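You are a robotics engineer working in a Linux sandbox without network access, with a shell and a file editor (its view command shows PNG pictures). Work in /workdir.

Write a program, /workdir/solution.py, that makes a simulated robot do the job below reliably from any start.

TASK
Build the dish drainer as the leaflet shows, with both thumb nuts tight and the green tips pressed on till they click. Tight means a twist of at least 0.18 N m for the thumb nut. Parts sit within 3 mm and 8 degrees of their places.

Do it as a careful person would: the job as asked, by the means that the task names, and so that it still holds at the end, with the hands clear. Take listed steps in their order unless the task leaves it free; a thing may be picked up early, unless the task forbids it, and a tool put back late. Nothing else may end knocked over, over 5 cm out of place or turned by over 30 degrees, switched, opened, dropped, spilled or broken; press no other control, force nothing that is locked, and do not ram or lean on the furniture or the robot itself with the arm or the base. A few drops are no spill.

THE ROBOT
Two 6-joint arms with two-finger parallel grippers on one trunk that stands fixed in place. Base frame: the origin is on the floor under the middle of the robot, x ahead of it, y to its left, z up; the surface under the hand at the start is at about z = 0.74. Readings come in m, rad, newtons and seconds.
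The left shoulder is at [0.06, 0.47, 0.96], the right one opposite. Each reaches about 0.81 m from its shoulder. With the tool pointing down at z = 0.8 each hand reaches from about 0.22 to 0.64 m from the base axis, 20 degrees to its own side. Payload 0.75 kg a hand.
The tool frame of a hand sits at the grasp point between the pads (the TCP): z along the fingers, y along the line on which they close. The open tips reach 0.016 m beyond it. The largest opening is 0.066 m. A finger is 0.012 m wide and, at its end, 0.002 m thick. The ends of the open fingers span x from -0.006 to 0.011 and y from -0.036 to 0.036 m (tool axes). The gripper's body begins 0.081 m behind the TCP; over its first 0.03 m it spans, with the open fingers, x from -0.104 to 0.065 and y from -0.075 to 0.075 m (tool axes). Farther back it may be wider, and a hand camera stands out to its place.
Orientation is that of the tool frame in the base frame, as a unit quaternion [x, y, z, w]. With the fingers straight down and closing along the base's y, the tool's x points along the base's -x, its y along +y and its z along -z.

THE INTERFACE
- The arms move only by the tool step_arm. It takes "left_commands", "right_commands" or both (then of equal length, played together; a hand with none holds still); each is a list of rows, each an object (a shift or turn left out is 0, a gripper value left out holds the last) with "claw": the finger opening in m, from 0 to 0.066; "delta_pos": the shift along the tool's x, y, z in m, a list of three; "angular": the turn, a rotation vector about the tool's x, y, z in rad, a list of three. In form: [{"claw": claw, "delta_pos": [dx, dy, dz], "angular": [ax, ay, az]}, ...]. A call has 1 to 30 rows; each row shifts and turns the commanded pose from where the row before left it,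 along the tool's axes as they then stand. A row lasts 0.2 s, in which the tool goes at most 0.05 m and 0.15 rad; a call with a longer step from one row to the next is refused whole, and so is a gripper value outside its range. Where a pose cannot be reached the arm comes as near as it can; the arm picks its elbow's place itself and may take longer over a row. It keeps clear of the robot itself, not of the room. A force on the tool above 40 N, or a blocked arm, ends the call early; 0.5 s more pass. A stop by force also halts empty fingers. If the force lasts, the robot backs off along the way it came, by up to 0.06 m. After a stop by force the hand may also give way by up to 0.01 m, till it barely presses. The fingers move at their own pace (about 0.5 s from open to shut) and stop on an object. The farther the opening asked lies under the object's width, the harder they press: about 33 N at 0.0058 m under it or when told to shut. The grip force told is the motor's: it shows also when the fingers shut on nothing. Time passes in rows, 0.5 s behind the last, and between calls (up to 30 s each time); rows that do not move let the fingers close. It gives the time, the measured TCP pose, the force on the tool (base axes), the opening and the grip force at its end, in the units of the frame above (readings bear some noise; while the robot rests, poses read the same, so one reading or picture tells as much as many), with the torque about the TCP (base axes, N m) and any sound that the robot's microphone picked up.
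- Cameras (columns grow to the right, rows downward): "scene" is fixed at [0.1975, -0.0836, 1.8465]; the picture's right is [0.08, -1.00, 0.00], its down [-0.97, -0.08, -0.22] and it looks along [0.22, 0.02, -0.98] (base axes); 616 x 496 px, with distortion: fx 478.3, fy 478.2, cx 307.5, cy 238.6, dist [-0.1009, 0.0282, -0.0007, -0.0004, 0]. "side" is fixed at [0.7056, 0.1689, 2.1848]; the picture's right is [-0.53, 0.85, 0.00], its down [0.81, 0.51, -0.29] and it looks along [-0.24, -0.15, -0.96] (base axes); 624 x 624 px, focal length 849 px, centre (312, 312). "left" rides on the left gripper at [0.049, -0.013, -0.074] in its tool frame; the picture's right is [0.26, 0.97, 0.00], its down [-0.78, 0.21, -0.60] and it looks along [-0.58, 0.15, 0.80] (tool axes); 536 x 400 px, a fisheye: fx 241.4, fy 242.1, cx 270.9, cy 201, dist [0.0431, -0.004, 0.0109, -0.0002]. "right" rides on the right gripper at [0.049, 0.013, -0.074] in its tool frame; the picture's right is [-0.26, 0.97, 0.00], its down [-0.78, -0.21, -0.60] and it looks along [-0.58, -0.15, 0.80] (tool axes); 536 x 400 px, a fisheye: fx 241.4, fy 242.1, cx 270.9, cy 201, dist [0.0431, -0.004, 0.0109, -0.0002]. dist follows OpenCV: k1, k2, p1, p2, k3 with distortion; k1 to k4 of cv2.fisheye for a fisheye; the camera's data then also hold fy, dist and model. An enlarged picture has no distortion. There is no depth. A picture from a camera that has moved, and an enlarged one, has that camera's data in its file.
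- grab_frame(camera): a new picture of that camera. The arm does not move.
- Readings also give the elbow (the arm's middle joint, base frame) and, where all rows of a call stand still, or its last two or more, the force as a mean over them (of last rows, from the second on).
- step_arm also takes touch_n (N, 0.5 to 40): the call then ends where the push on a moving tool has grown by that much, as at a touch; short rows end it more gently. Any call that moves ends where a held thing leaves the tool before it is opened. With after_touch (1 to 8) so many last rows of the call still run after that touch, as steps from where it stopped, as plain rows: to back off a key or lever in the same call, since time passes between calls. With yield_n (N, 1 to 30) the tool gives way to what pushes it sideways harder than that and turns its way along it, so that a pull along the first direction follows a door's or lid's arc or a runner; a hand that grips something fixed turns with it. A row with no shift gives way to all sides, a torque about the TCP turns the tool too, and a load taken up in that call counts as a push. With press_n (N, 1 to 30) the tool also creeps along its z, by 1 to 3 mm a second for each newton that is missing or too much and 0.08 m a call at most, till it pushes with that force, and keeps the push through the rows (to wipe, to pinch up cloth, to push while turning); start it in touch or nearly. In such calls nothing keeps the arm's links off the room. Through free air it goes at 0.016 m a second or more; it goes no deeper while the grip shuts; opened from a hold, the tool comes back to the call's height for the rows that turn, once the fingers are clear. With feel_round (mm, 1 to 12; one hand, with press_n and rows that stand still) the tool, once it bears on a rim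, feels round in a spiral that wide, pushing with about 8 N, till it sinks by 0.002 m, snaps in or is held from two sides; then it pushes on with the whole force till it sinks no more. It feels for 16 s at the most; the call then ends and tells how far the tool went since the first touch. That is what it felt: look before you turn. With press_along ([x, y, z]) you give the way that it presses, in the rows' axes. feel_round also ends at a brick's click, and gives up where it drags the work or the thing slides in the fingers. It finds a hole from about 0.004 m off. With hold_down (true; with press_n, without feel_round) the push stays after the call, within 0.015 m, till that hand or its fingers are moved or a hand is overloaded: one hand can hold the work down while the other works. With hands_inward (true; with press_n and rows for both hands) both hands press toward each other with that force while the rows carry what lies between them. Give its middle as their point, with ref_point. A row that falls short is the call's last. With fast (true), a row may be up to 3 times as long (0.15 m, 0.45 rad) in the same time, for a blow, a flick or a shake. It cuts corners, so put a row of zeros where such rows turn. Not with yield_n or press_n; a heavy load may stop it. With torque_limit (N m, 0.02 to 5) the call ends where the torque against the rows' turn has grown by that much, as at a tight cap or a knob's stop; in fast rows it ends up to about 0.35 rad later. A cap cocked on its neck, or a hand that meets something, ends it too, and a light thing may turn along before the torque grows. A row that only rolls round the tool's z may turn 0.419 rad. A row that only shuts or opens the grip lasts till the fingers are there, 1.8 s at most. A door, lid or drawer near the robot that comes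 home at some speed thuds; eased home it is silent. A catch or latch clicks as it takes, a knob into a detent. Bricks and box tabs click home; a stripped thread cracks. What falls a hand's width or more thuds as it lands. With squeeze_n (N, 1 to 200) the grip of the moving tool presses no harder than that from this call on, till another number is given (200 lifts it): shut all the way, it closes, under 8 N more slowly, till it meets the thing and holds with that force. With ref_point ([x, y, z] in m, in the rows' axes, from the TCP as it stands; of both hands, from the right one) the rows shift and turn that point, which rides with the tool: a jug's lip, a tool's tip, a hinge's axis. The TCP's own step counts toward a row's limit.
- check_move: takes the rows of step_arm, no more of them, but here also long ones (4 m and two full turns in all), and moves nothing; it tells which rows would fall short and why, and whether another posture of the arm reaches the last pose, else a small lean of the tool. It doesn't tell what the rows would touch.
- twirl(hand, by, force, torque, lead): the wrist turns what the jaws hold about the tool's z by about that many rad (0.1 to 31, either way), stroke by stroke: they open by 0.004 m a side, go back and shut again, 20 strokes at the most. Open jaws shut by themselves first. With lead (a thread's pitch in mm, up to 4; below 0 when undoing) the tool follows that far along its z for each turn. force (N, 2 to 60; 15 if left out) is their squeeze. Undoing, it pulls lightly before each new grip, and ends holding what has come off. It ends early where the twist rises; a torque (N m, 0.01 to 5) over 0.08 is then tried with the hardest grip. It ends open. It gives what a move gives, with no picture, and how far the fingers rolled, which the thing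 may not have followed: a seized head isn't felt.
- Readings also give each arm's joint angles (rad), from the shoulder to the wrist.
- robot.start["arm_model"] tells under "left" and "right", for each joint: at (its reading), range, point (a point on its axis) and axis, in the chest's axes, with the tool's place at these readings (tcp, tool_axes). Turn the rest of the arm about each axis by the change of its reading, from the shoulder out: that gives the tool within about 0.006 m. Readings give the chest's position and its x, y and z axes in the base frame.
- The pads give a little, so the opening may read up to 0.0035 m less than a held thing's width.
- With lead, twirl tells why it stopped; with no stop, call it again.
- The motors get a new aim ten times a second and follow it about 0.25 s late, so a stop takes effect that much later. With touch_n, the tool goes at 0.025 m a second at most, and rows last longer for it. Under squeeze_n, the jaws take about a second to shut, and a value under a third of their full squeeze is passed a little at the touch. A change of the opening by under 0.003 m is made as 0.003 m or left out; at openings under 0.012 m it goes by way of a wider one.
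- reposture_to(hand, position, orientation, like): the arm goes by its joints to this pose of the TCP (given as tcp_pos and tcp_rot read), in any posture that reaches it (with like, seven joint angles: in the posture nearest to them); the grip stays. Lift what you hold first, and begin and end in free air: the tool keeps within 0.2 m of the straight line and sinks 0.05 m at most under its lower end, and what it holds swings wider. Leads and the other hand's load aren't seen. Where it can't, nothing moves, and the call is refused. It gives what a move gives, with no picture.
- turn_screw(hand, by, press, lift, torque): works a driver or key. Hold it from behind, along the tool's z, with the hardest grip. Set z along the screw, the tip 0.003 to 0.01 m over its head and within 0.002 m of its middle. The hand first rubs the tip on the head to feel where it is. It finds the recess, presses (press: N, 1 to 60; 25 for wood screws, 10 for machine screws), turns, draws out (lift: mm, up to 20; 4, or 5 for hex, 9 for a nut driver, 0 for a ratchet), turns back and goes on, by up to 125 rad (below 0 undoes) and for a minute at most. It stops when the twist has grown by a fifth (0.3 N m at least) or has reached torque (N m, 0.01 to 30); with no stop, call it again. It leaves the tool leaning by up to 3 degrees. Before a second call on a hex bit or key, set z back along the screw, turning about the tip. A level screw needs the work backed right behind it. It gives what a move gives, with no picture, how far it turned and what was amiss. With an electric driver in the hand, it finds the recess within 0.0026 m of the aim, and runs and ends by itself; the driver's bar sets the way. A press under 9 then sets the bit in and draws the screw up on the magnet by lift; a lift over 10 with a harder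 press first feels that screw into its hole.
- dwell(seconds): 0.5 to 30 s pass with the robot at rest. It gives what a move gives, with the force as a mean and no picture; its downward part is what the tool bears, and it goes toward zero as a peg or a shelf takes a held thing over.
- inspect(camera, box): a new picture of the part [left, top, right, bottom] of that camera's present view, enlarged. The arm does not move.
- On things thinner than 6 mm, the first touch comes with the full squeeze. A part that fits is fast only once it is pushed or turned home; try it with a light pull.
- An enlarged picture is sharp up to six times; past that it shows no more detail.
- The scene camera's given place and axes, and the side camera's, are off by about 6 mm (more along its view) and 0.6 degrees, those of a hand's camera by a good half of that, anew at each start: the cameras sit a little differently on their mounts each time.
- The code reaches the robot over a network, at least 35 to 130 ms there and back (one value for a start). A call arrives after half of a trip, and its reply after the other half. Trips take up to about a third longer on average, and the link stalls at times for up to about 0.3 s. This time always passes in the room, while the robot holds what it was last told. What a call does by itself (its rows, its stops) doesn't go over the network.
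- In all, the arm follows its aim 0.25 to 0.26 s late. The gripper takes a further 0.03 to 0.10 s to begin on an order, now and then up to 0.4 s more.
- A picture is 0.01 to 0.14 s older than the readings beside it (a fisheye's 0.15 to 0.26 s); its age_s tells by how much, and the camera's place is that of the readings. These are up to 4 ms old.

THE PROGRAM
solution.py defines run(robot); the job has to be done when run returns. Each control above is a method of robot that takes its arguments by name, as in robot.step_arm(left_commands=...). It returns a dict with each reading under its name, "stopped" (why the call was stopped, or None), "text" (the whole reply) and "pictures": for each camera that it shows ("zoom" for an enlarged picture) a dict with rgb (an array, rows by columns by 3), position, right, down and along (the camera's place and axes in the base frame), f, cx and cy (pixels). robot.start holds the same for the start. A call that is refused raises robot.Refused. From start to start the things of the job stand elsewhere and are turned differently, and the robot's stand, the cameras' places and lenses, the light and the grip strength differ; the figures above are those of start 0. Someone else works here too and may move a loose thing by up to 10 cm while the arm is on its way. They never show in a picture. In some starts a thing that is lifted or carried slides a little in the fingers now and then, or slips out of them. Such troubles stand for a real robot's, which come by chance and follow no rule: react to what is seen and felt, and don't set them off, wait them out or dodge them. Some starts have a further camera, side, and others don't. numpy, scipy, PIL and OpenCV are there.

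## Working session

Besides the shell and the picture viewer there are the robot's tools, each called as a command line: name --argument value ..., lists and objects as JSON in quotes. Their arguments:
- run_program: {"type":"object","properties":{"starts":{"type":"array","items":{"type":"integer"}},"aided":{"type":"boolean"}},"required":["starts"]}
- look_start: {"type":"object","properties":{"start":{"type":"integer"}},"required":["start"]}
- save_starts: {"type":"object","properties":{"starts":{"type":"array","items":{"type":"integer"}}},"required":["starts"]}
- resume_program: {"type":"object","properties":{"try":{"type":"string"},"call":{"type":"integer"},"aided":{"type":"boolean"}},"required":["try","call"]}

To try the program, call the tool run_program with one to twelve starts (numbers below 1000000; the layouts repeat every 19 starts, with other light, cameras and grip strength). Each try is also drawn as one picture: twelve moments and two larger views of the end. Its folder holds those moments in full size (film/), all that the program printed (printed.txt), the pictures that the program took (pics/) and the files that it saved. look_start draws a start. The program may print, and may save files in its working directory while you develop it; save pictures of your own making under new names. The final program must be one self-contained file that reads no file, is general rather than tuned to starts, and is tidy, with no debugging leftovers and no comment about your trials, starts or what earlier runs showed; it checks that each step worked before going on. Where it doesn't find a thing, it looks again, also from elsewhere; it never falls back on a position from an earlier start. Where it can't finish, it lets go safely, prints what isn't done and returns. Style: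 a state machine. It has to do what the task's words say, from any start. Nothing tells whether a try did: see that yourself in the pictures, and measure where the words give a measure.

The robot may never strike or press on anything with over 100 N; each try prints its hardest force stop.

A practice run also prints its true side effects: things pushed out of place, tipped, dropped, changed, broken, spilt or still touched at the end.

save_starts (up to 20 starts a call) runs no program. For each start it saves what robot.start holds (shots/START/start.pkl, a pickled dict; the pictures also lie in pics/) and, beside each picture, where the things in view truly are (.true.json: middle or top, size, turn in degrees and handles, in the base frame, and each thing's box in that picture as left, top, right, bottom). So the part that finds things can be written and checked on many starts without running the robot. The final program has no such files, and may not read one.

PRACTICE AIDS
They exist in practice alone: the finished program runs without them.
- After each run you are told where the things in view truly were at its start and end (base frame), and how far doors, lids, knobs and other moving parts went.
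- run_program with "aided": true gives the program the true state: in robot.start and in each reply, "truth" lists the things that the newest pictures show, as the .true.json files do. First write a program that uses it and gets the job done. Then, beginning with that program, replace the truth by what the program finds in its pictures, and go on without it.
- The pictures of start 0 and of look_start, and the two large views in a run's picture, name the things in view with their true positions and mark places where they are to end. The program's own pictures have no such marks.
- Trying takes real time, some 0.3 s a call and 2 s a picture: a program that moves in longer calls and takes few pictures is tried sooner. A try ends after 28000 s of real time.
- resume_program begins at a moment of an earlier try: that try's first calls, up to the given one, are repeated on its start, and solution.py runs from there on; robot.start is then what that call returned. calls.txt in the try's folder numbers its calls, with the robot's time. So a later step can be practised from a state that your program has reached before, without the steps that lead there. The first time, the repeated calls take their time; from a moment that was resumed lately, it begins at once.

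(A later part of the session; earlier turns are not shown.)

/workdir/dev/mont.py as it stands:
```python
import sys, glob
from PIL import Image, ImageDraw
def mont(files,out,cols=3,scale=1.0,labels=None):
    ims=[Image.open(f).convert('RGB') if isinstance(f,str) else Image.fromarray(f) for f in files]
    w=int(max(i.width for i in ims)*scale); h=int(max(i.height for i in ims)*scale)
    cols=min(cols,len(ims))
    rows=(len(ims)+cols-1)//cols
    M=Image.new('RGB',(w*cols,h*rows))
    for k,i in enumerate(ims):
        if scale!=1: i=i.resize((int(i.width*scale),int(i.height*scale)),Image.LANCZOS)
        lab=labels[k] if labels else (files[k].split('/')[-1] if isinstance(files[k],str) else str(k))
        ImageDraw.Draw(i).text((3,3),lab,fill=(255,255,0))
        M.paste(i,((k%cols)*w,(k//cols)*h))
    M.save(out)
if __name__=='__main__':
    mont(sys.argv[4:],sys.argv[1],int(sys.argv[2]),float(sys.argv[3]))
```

View /workdir/pics/m.png

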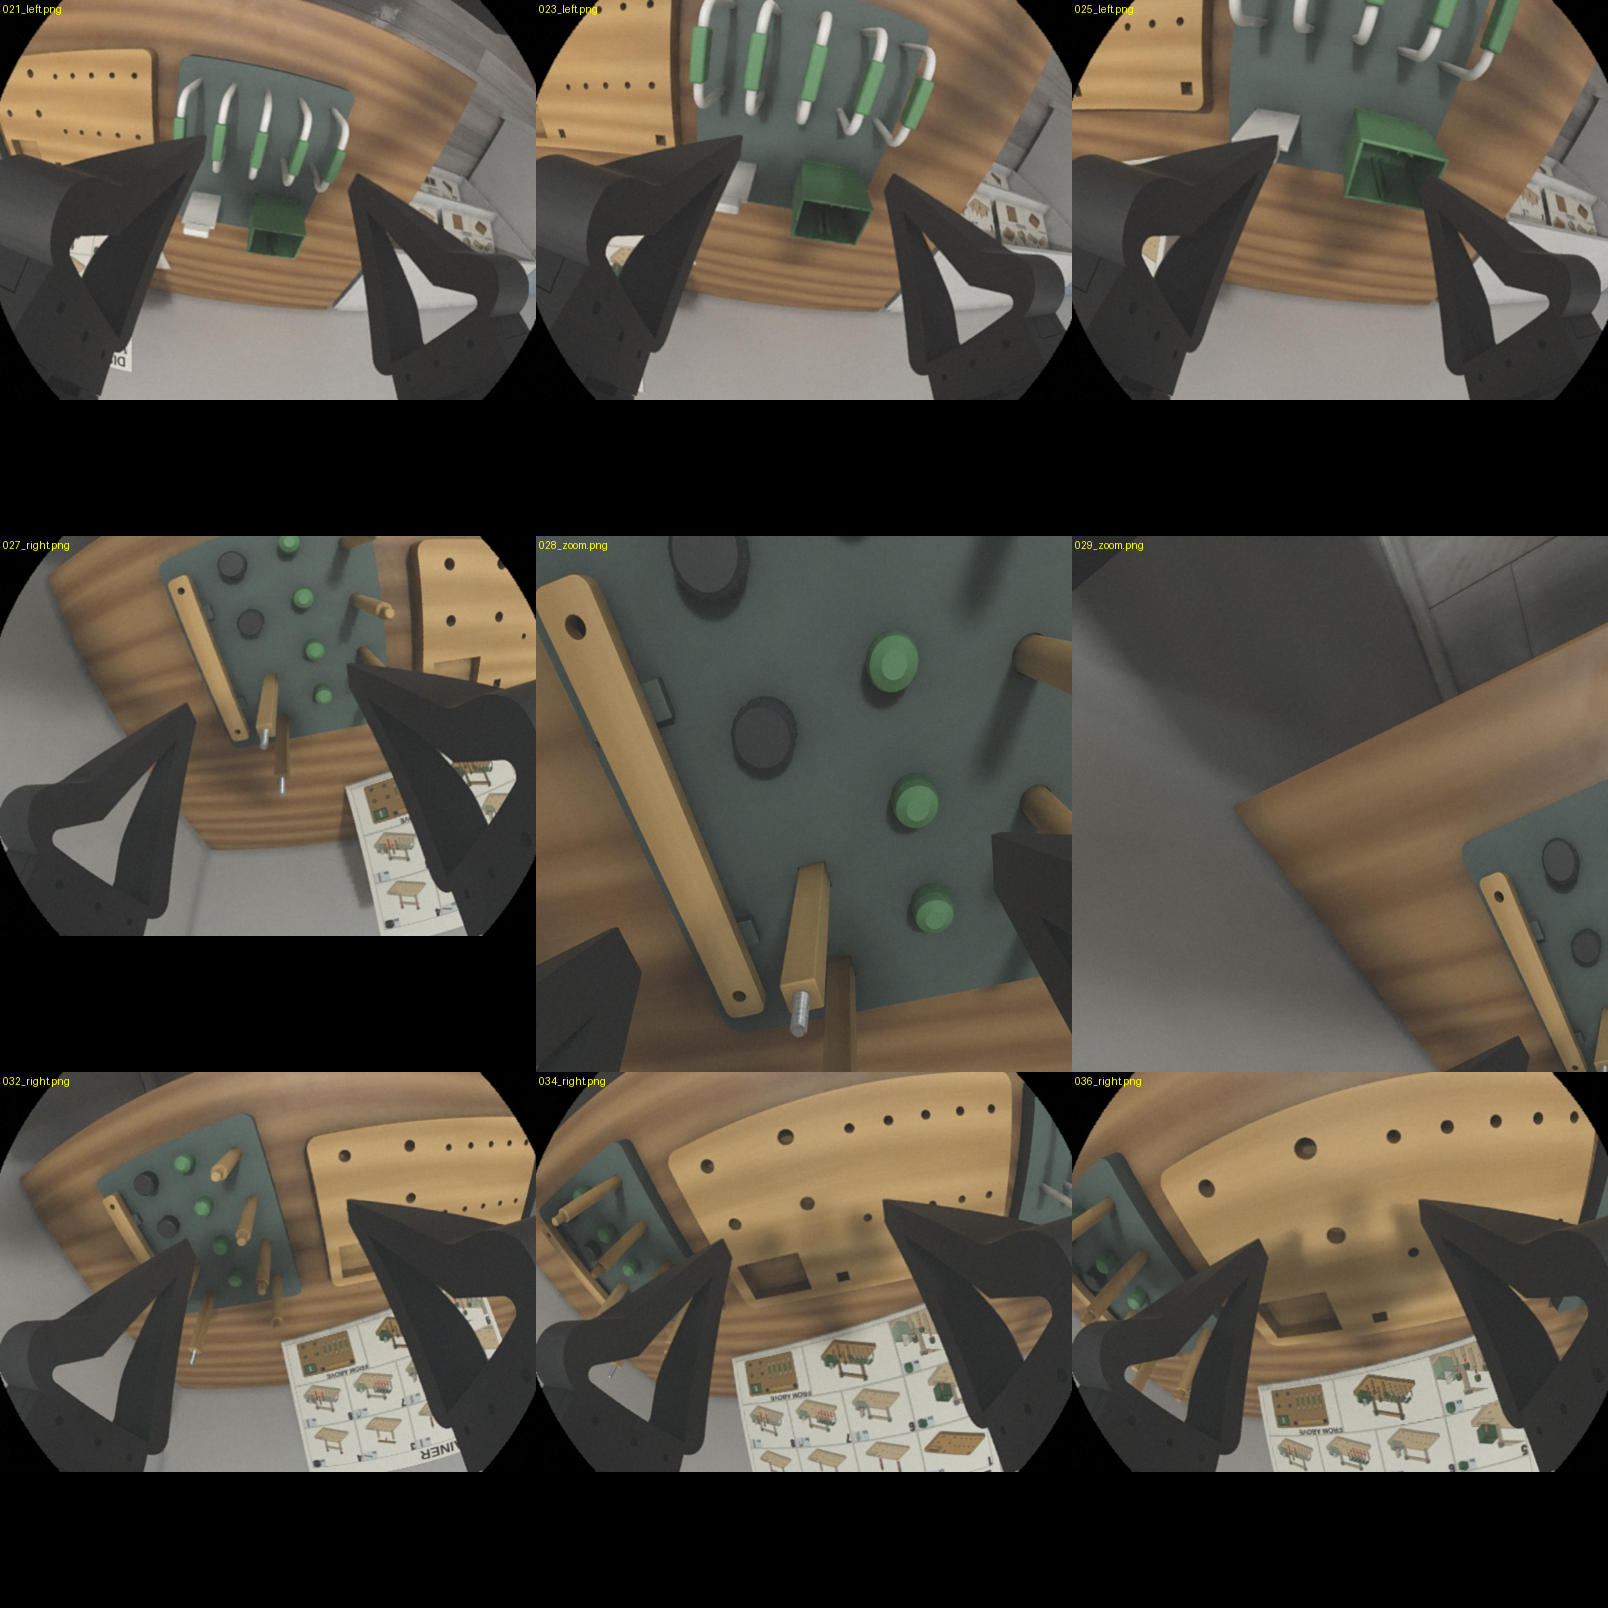

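View /workdir/pics/m2.png

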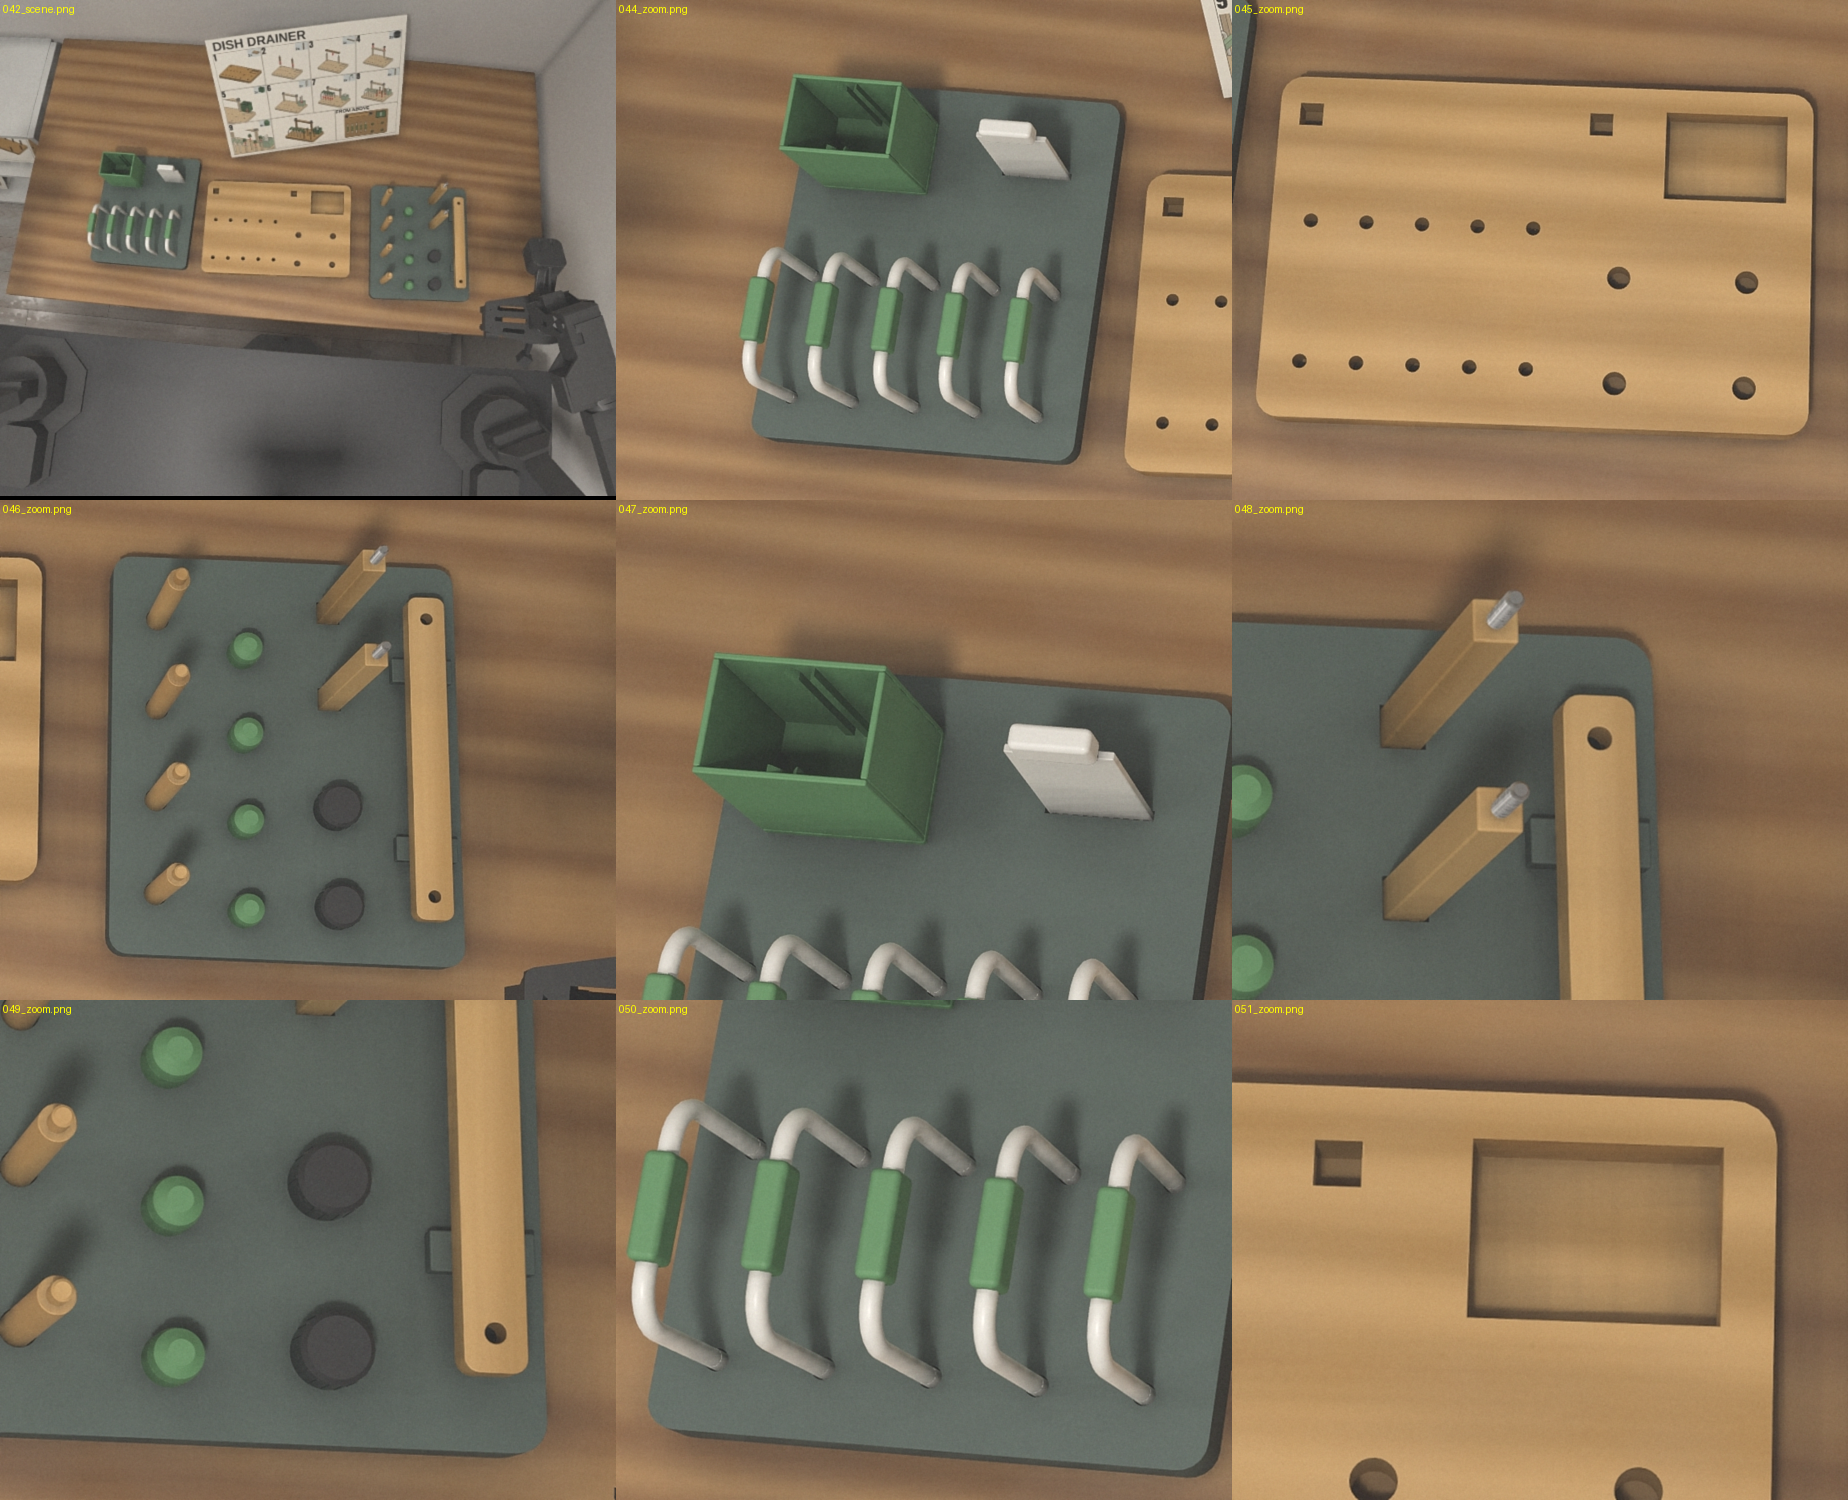

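```bash
cd /workdir; cat > dev/cam.py <<'E'
import numpy as np, cv2, json, pickle
from scipy.spatial.transform import Rotation as Ro
from PIL import Image
np.set_printoptions(precision=4, suppress=True, linewidth=160)
def load(path):
    p=json.load(open(path.replace('.png','.json')))
    p['rgb']=np.array(Image.open(path).convert('RGB'))
    return p
def camR(p):
    R=np.array([p['right'],p['down'],p['along']],float).T
    u,_,vt=np.linalg.svd(R); return u@vt
def proj_c(p,X):
    X=np.atleast_2d(X); f=p['f']; fy=p.get('fy',f); m=p.get('model')
    if m=='fisheye':
        r=np.hypot(X[:,0],X[:,1]); th=np.arctan2(r,X[:,2]); k=p['dist']; t2=th*th
        s=th*(1+t2*(k[0]+t2*(k[1]+t2*(k[2]+t2*k[3]))))/np.maximum(r,1e-12)
        x,y=X[:,0]*s,X[:,1]*s
    else:
        x,y=X[:,0]/X[:,2],X[:,1]/X[:,2]
        if m:
            k1,k2,p1,p2,k3=p['dist']; r2=x*x+y*y; s=1+r2*(k1+r2*(k2+r2*k3))
            x,y=x*s+2*p1*x*y+p2*(r2+2*x*x),y*s+p1*(r2+2*y*y)+2*p2*x*y
    return np.stack([f*x+p['cx'],fy*y+p['cy']],1)
def proj(p,P): return proj_c(p,(np.atleast_2d(P)-np.array(p['position']))@camR(p))
def ortho(p,z,x0,x1,y0,y1,res):
    xs=np.arange(x1,x0,-res); ys=np.arange(y1,y0,-res)
    X,Y=np.meshgrid(xs,ys,indexing='ij')
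    uv=proj(p,np.stack([X.ravel(),Y.ravel(),np.full(X.size,z)],1)).astype(np.float32)
    return cv2.remap(p['rgb'],uv[:,0].reshape(X.shape),uv[:,1].reshape(X.shape),cv2.INTER_LINEAR)
E
cat > dev/o1.py <<'E'
import sys; sys.path.insert(0,'dev')
from cam import *
from mont import mont
ims=[]
for s in range(19):
    d=pickle.load(open(f'shots/{s}/start.pkl','rb'))
    im=ortho(d['pictures']['side'],0.74,0.15,0.85,-0.65,0.55,0.002).copy()
    for x in (.2,.3,.4,.5,.6,.7): cv2.line(im,(0,int((.85-x)/.002)),(600,int((.85-x)/.002)),(255,255,255) if x==.3 else (0,255,255),1)
    for y in (0.47,-.47):
        cv2.circle(im,(int((.55-y)/.002),int((.85-.06)/.002)),int(.585/.002),(255,0,0),1)
    ims.append(im)
mont(ims[:12],'pics/m.png',3); mont(ims[12:],'pics/m2.png',3)
E
python3 dev/o1.py
```

```text
(no output)
```

View /workdir/pics/m.png

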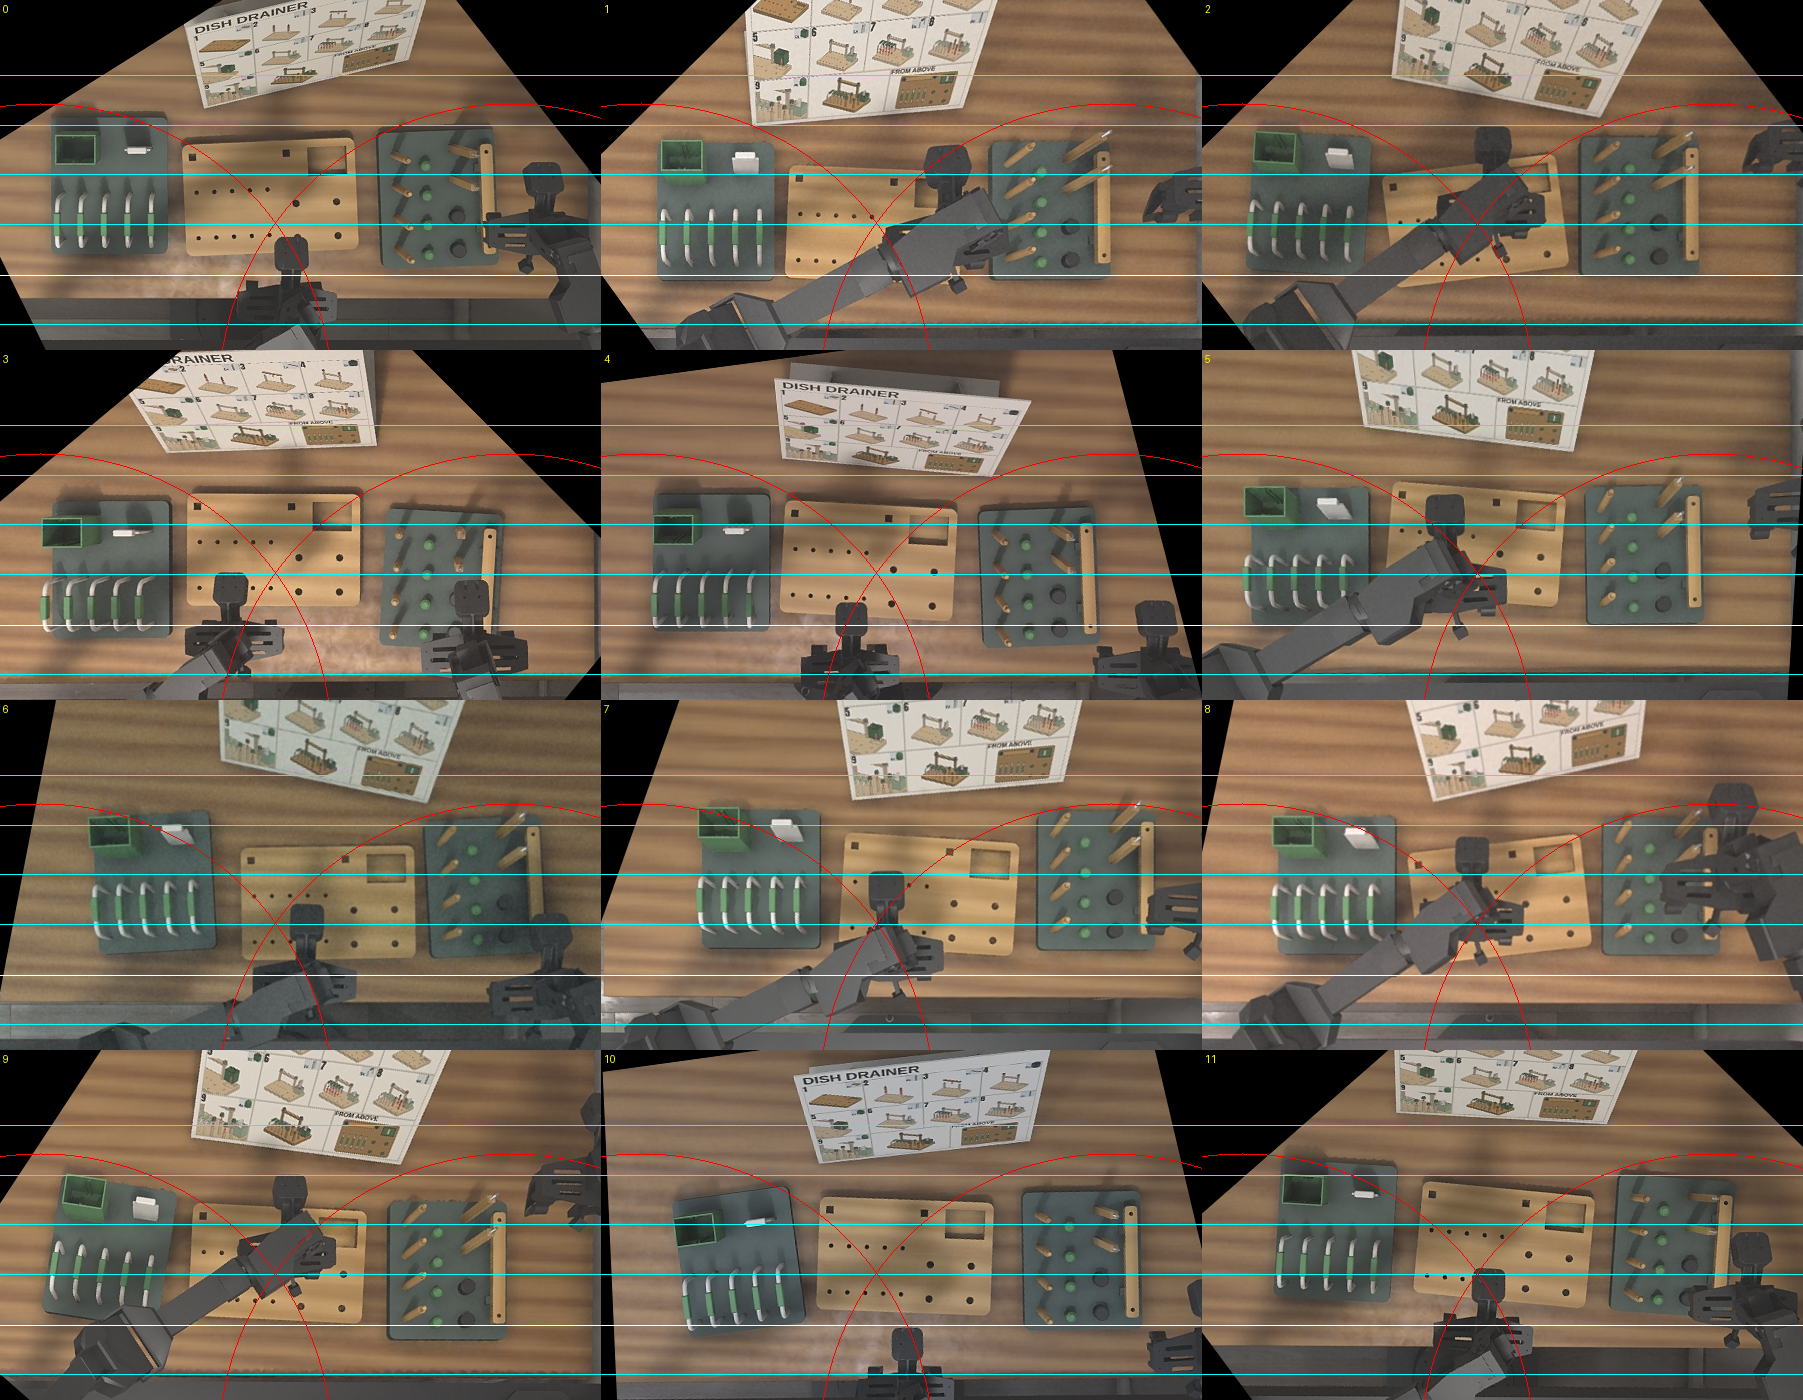

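View /workdir/pics/m2.png

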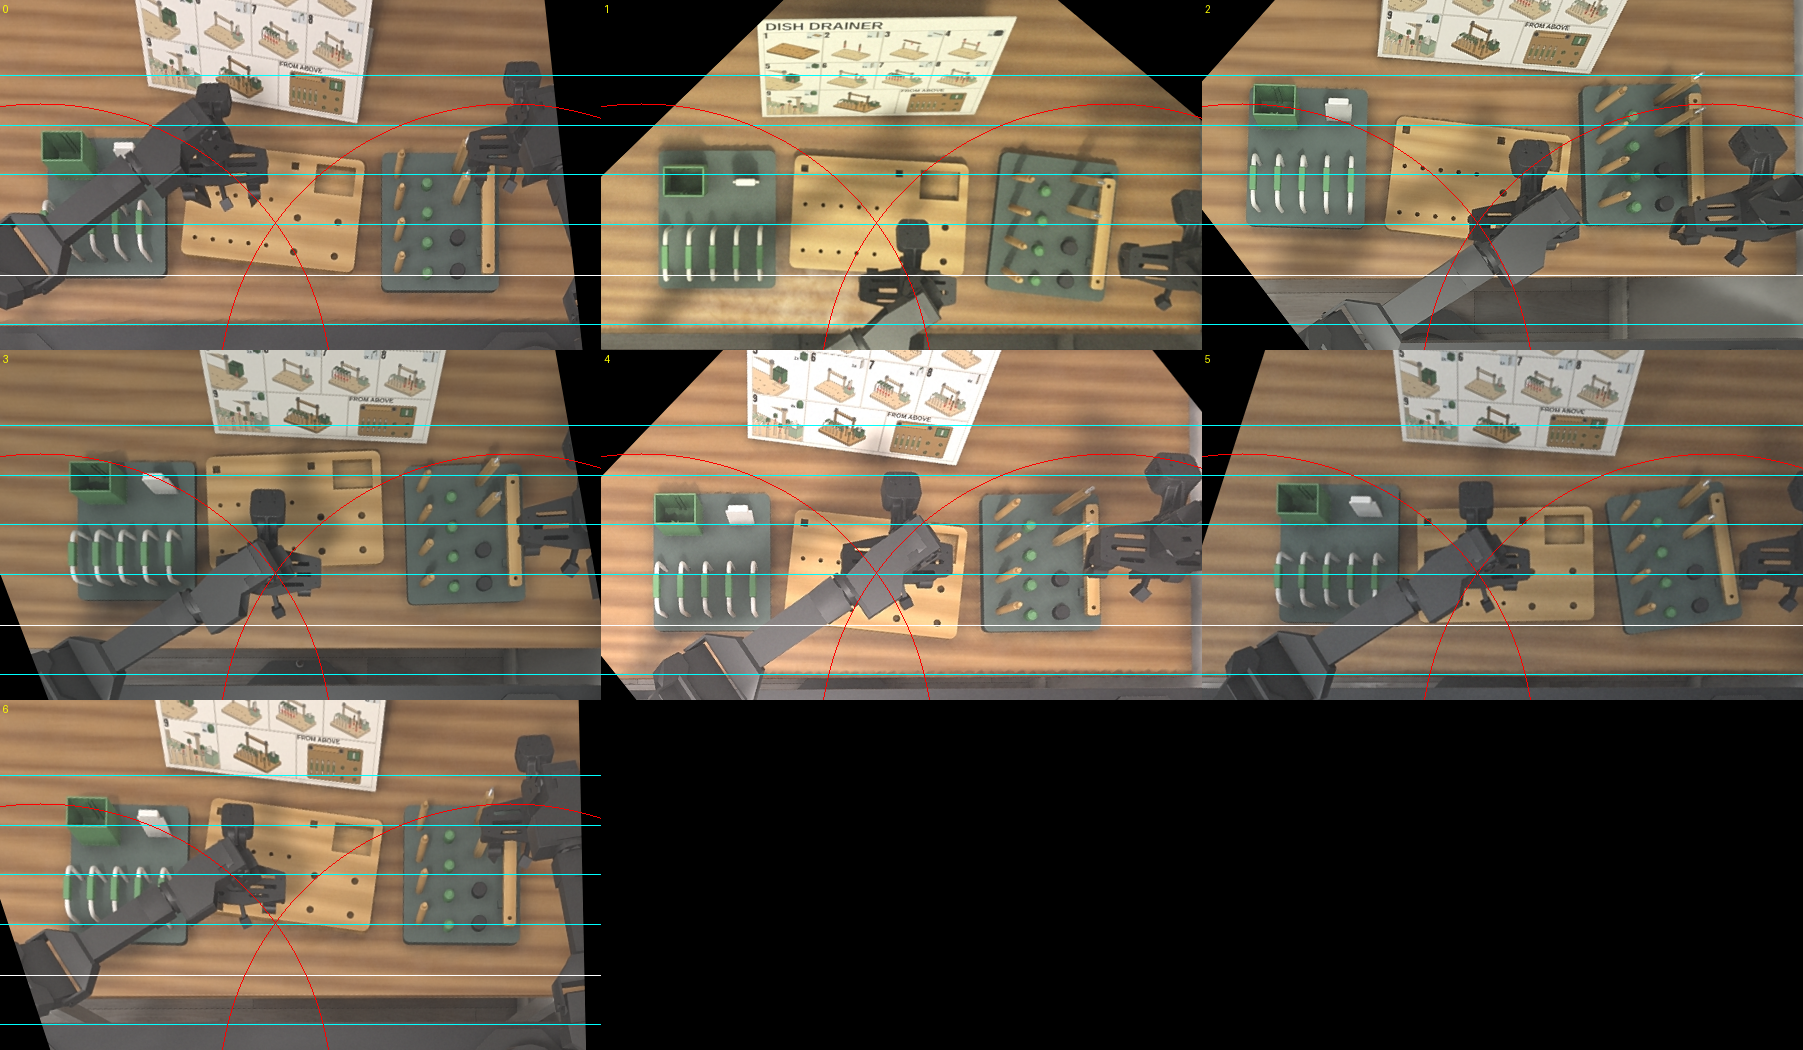

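```bash
cd /workdir; cat > dev/exp.py <<'E'
import numpy as np, time, pickle, os, sys
from scipy.spatial.transform import Rotation as Ro
from PIL import Image
np.set_printoptions(precision=2, suppress=True)
DOWN=np.diag([-1.,1,-1])
def rv(v): return Ro.from_rotvec(v).as_matrix()
def Rz(a): return rv([0,0,np.radians(a)])
def Ry(a): return rv([0,np.radians(a),0])
def Rx(a): return rv([np.radians(a),0,0])
class X:
    def __init__(s,robot):
        s.robot=robot; s.r=robot.start; s.log=[]
        s.cmd={h:s.meas(h) for h in('left','right')}
    def meas(s,h): return np.array(s.r[h+'_tcp_pos']),Ro.from_quat(s.r[h+'_tcp_rot']).as_matrix()
    def go(s,h,p=None,R=None,claw=None,step=.03,quiet=False,hold=0,**kw):
        p0,R0=s.cmd[h]; p=p0 if p is None else np.array(p,float); R=R0 if R is None else R
        v=Ro.from_matrix(R0.T@R).as_rotvec()
        n=max(1,int(np.ceil(max(np.linalg.norm(p-p0)/step,np.linalg.norm(v)/.13))))
        rows=[]
        for i in range(n):
            Ri=R0@rv(v*i/n)
            rows.append({'delta_pos':(Ri.T@(p-p0)/n).tolist(),'angular':(v/n).tolist()})
        rows+=[{'delta_pos':[0,0,0]} for _ in range(hold)]
        if claw is not None:
            for r in rows: r['claw']=claw
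        for k in range(0,len(rows),30):
            r=s.robot.step_arm(**{h+'_commands':rows[k:k+30]},**kw)
        s.cmd[h]=(p,R); s.r=r
        pm,Rm=s.meas(h)
        if not quiet: print(h,n,'t',r['clock'],'at',pm*1e3,'err mm',(pm-p)*1e3,'deg',np.degrees(Ro.from_matrix(Rm@R.T).as_rotvec()),'F',r[h+'_wrist_force'],'w',r[h+'_width'],r[h+'_grip_force'],r['stopped'])
        return r
    def shot(s,h,tag,box=None):
        r=s.robot.grab_frame(camera=h) if box is None else s.robot.inspect(camera=h,box=[int(b) for b in box])
        p=r['pictures'][h if box is None else 'zoom']
        s.log.append((tag,h,p,{k:v for k,v in s.r.items() if k not in('pictures','text')},box))
        return p
    def save(s): pickle.dump(s.log,open('log.pkl','wb'))
E
cat > solution.py <<'E'
import sys; sys.path.insert(0,'/workdir/dev')
from exp import *
def run(robot):
    x=X(robot); go=x.go; shot=x.shot
    go('left',[.3,.45,1.05],DOWN)
    go('right',[.45,-.12,.97],DOWN,claw=0)
    shot('right','closed'); shot('right','closedz',[220,140,320,240])
    R=Ry(-15)@DOWN
    go('right',[.53,-.105,.82],R)
    shot('right','a'); shot('scene','a',[195,165,360,290])
    go('right',[.53,-.105,.772],R,step=.01)
    shot('right','b'); shot('scene','b',[280,175,360,235])
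    for i in range(12):
        go('right',x.cmd['right'][0]+[-.01,0.002,0],step=.005)
    shot('right','c'); shot('scene','c',[195,165,360,290])
    go('right',x.cmd['right'][0]+[.008,0,0])
    go('right',x.cmd['right'][0]+[0,0,.2])
    x.save()
E
```

```text
(no output)
```

run_program --starts '[0]'

```text
start 0: the program ran to its end; ended at 29 s after 26 calls; force stops 0; side effects: none; picture: runs/004_start0/film.png
truly, at the start (base frame, m): dish drainer base middle [0.457, 0.007, 0.752], turned -87.0 degrees; plate hoop middle [0.418, 0.415, 0.793], turned -90.0 degrees; plate hoop middle [0.418, 0.371, 0.793], turned -90.0 degrees; plate hoop middle [0.418, 0.327, 0.793], turned -90.0 degrees; plate hoop middle [0.418, 0.283, 0.793], turned -90.0 degrees; plate hoop middle [0.418, 0.239, 0.793], turned -90.0 degrees; bottle peg middle [0.354, -0.245, 0.801], turned -88.0 degrees; bottle peg middle [0.416, -0.243, 0.801], turned -88.0 degrees; bottle peg middle [0.478, -0.24, 0.801], turned -88.0 degrees; bottle peg middle [0.54, -0.238, 0.801], turned -88.0 degrees; rail post middle [0.553, -0.352, 0.818], turned -88.0 degrees; rail post middle [0.493, -0.355, 0.818], turned -88.0 degrees; cloth rail middle [0.456, -0.416, 0.774], turned 2.0 degrees; cutlery cup middle [0.558, 0.38, 0.8], turned -90.0 degrees; cup divider middle [0.555, 0.265, 0.795], turned 0.0 degrees; peg tip middle [0.346, -0.303, 0.771], turned -88.0 degrees
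truly, at the end (base frame, m): dish drainer base middle [0.414, 0.015, 0.752], turned -100.0 degrees; plate hoop middle [0.418, 0.415, 0.793], turned -90.0 degrees; plate hoop middle [0.418, 0.371, 0.793], turned -90.0 degrees; plate hoop middle [0.418, 0.327, 0.793], turned -90.0 degrees; plate hoop middle [0.418, 0.283, 0.793], turned -90.0 degrees; plate hoop middle [0.418, 0.239, 0.793], turned -90.0 degrees; bottle peg middle [0.354, -0.245, 0.801], turned -88.0 degrees; bottle peg middle [0.416, -0.243, 0.801], turned -88.0 degrees; bottle peg middle [0.478, -0.24, 0.801], turned -88.0 degrees; bottle peg middle [0.54, -0.238, 0.801], turned -88.0 degrees; rail post middle [0.553, -0.352, 0.818], turned -88.0 degrees; rail post middle [0.493, -0.355, 0.818], turned -88.0 degrees; cloth rail middle [0.456, -0.416, 0.774], turned 2.0 degrees; cutlery cup middle [0.558, 0.38, 0.8], turned -90.0 degrees; cup divider middle [0.555, 0.265, 0.795], turned 0.0 degrees; peg tip middle [0.346, -0.303, 0.771], turned -88.0 degrees
left 15 t 3.6 at [ 300.6  450.  1048.5] err mm [ 0.6  0.  -1.5] deg [-0.69  0.   -0.11] F [3.9, 0.2, 1.9] w 0.0659 0.0 None
right 9 t 6.1 at [ 448.3 -120.8  969.1] err mm [-1.7 -0.8 -0.9] deg [-0.34 -0.11  0.46] F [-6.2, -6.0, -1.5] w 0.0 26.2 None
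right 6 t 8.2 at [ 526.5 -108.5  819.2] err mm [-3.5 -3.5 -0.8] deg [-0.61  0.64  0.27] F [-5.7, -5.5, 0.7] w 0.0 25.6 None
right 5 t 10.1 at [ 530.5 -106.1  774.3] err mm [ 0.5 -1.1  2.3] deg [-0.5  -0.06  0.28] F [-3.9, -3.1, 1.3] w 0.0 25.8 None
right 3 t 11.6 at [ 523.5 -107.5  765.5] err mm [ 3.5 -4.5 -6.5] deg [-0.92  0.3  -0.01] F [7.8, 7.6, -0.5] w 0.0 25.6 None
right 3 t 13.0 at [ 516.6 -108.9  765.3] err mm [ 6.6 -7.9 -6.7] deg [-1.02  0.18 -0.13] F [8.4, 5.5, 0.7] w 0.0 25.8 None
right 3 t 14.2 at [ 510.4 -109.9  765.9] err mm [ 10.4 -10.9  -6.1] deg [-0.8  -0.17 -0.92] F [11.4, 7.3, -1.1] w 0.0 25.9 None
right 3 t 15.4 at [ 505.5 -112.1  767.5] err mm [ 15.5 -15.1  -4.5] deg [-0.73 -0.29 -1.48] F [12.4, 5.8, -1.5] w 0.0 25.7 None
right 3 t 16.7 at [ 498.8 -113.3  769.1] err mm [ 18.8 -18.3  -2.9] deg [-0.78 -0.51 -1.95] F [13.2, 4.8, -0.1] w 0.0 25.7 None
right 3 t 17.9 at [ 492.9 -114.   770.6] err mm [ 22.9 -21.   -1.4] deg [-0.74 -0.87 -2.29] F [13.1, 3.5, 1.3] w 0.0 25.8 None
right 3 t 19.2 at [ 486.1 -114.3  772.2] err mm [ 26.1 -23.3   0.2] deg [-0.69 -1.1  -2.63] F [10.9, 3.2, 0.8] w 0.0 25.4 None
right 3 t 20.4 at [ 480.  -113.8  773.3] err mm [ 30.  -24.8   1.3] deg [-0.68 -1.21 -2.75] F [13.9, 2.0, 2.9] w 0.0 25.5 None
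right 3 t 21.7 at [ 472.1 -113.   774.8] err mm [ 32.1 -26.    2.8] deg [-0.78 -1.45 -2.88] F [13.5, 3.2, 2.9] w 0.0 25.4 None
right 3 t 22.9 at [ 464.5 -111.7  775.5] err mm [ 34.5 -26.7   3.5] deg [-0.6  -1.45 -3.32] F [12.9, 2.0, 4.7] w 0.0 26.2 None
right 3 t 24.1 at [ 455.5 -110.3  776.3] err mm [ 35.5 -27.3   4.3] deg [-0.72 -1.45 -3.33] F [14.3, 0.1, 3.7] w 0.0 25.8 None
right 3 t 25.4 at [ 447.6 -108.9  776.9] err mm [ 37.6 -27.9   4.9] deg [-0.59 -1.68 -3.43] F [14.2, 0.3, 5.8] w 0.0 25.6 None
right 1 t 26.5 at [ 445.7 -107.6  777.3] err mm [ 27.7 -26.6   5.3] deg [-1.16 -1.21 -2.58] F [-0.2, -11.4, 4.9] w 0.0 25.1 None
right 7 t 28.6 at [419.7 -82.1 956. ] err mm [  1.7  -1.1 -16. ] deg [-1.75  0.64  0.12] F [0.2, 1.0, -2.4] w 0.0 25.6 None
```

```bash
cd /workdir; d=$(ls -d runs/* | tail -1); echo $d; cat $d/printed.txt; python3 dev/mont.py pics/m.png 3 1 $(ls $d/pics/*.png | grep -v /000_)
```

```text
runs/004_start0
left 15 t 3.6 at [ 300.6  450.  1048.5] err mm [ 0.6  0.  -1.5] deg [-0.69  0.   -0.11] F [3.9, 0.2, 1.9] w 0.0659 0.0 None
right 9 t 6.1 at [ 448.3 -120.8  969.1] err mm [-1.7 -0.8 -0.9] deg [-0.34 -0.11  0.46] F [-6.2, -6.0, -1.5] w 0.0 26.2 None
right 6 t 8.2 at [ 526.5 -108.5  819.2] err mm [-3.5 -3.5 -0.8] deg [-0.61  0.64  0.27] F [-5.7, -5.5, 0.7] w 0.0 25.6 None
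right 5 t 10.1 at [ 530.5 -106.1  774.3] err mm [ 0.5 -1.1  2.3] deg [-0.5  -0.06  0.28] F [-3.9, -3.1, 1.3] w 0.0 25.8 None
right 3 t 11.6 at [ 523.5 -107.5  765.5] err mm [ 3.5 -4.5 -6.5] deg [-0.92  0.3  -0.01] F [7.8, 7.6, -0.5] w 0.0 25.6 None
right 3 t 13.0 at [ 516.6 -108.9  765.3] err mm [ 6.6 -7.9 -6.7] deg [-1.02  0.18 -0.13] F [8.4, 5.5, 0.7] w 0.0 25.8 None
right 3 t 14.2 at [ 510.4 -109.9  765.9] err mm [ 10.4 -10.9  -6.1] deg [-0.8  -0.17 -0.92] F [11.4, 7.3, -1.1] w 0.0 25.9 None
right 3 t 15.4 at [ 505.5 -112.1  767.5] err mm [ 15.5 -15.1  -4.5] deg [-0.73 -0.29 -1.48] F [12.4, 5.8, -1.5] w 0.0 25.7 None
right 3 t 16.7 at [ 498.8 -113.3  769.1] err mm [ 18.8 -18.3  -2.9] deg [-0.78 -0.51 -1.95] F [13.2, 4.8, -0.1] w 0.0 25.7 None
right 3 t 17.9 at [ 492.9 -114.   770.6] err mm [ 22.9 -21.   -1.4] deg [-0.74 -0.87 -2.29] F [13.1, 3.5, 1.3] w 0.0 25.8 None
right 3 t 19.2 at [ 486.1 -114.3  772.2] err mm [ 26.1 -23.3   0.2] deg [-0.69 -1.1  -2.63] F [10.9, 3.2, 0.8] w 0.0 25.4 None
right 3 t 20.4 at [ 480.  -113.8  773.3] err mm [ 30.  -24.8   1.3] deg [-0.68 -1.21 -2.75] F [13.9, 2.0, 2.9] w 0.0 25.5 None
right 3 t 21.7 at [ 472.1 -113.   774.8] err mm [ 32.1 -26.    2.8] deg [-0.78 -1.45 -2.88] F [13.5, 3.2, 2.9] w 0.0 25.4 None
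right 3 t 22.9 at [ 464.5 -111.7  775.5] err mm [ 34.5 -26.7   3.5] deg [-0.6  -1.45 -3.32] F [12.9, 2.0, 4.7] w 0.0 26.2 None
right 3 t 24.1 at [ 455.5 -110.3  776.3] err mm [ 35.5 -27.3   4.3] deg [-0.72 -1.45 -3.33] F [14.3, 0.1, 3.7] w 0.0 25.8 None
right 3 t 25.4 at [ 447.6 -108.9  776.9] err mm [ 37.6 -27.9   4.9] deg [-0.59 -1.68 -3.43] F [14.2, 0.3, 5.8] w 0.0 25.6 None
right 1 t 26.5 at [ 445.7 -107.6  777.3] err mm [ 27.7 -26.6   5.3] deg [-1.16 -1.21 -2.58] F [-0.2, -11.4, 4.9] w 0.0 25.1 None
right 7 t 28.6 at [419.7 -82.1 956. ] err mm [  1.7  -1.1 -16. ] deg [-1.75  0.64  0.12] F [0.2, 1.0, -2.4] w 0.0 25.6 None
```

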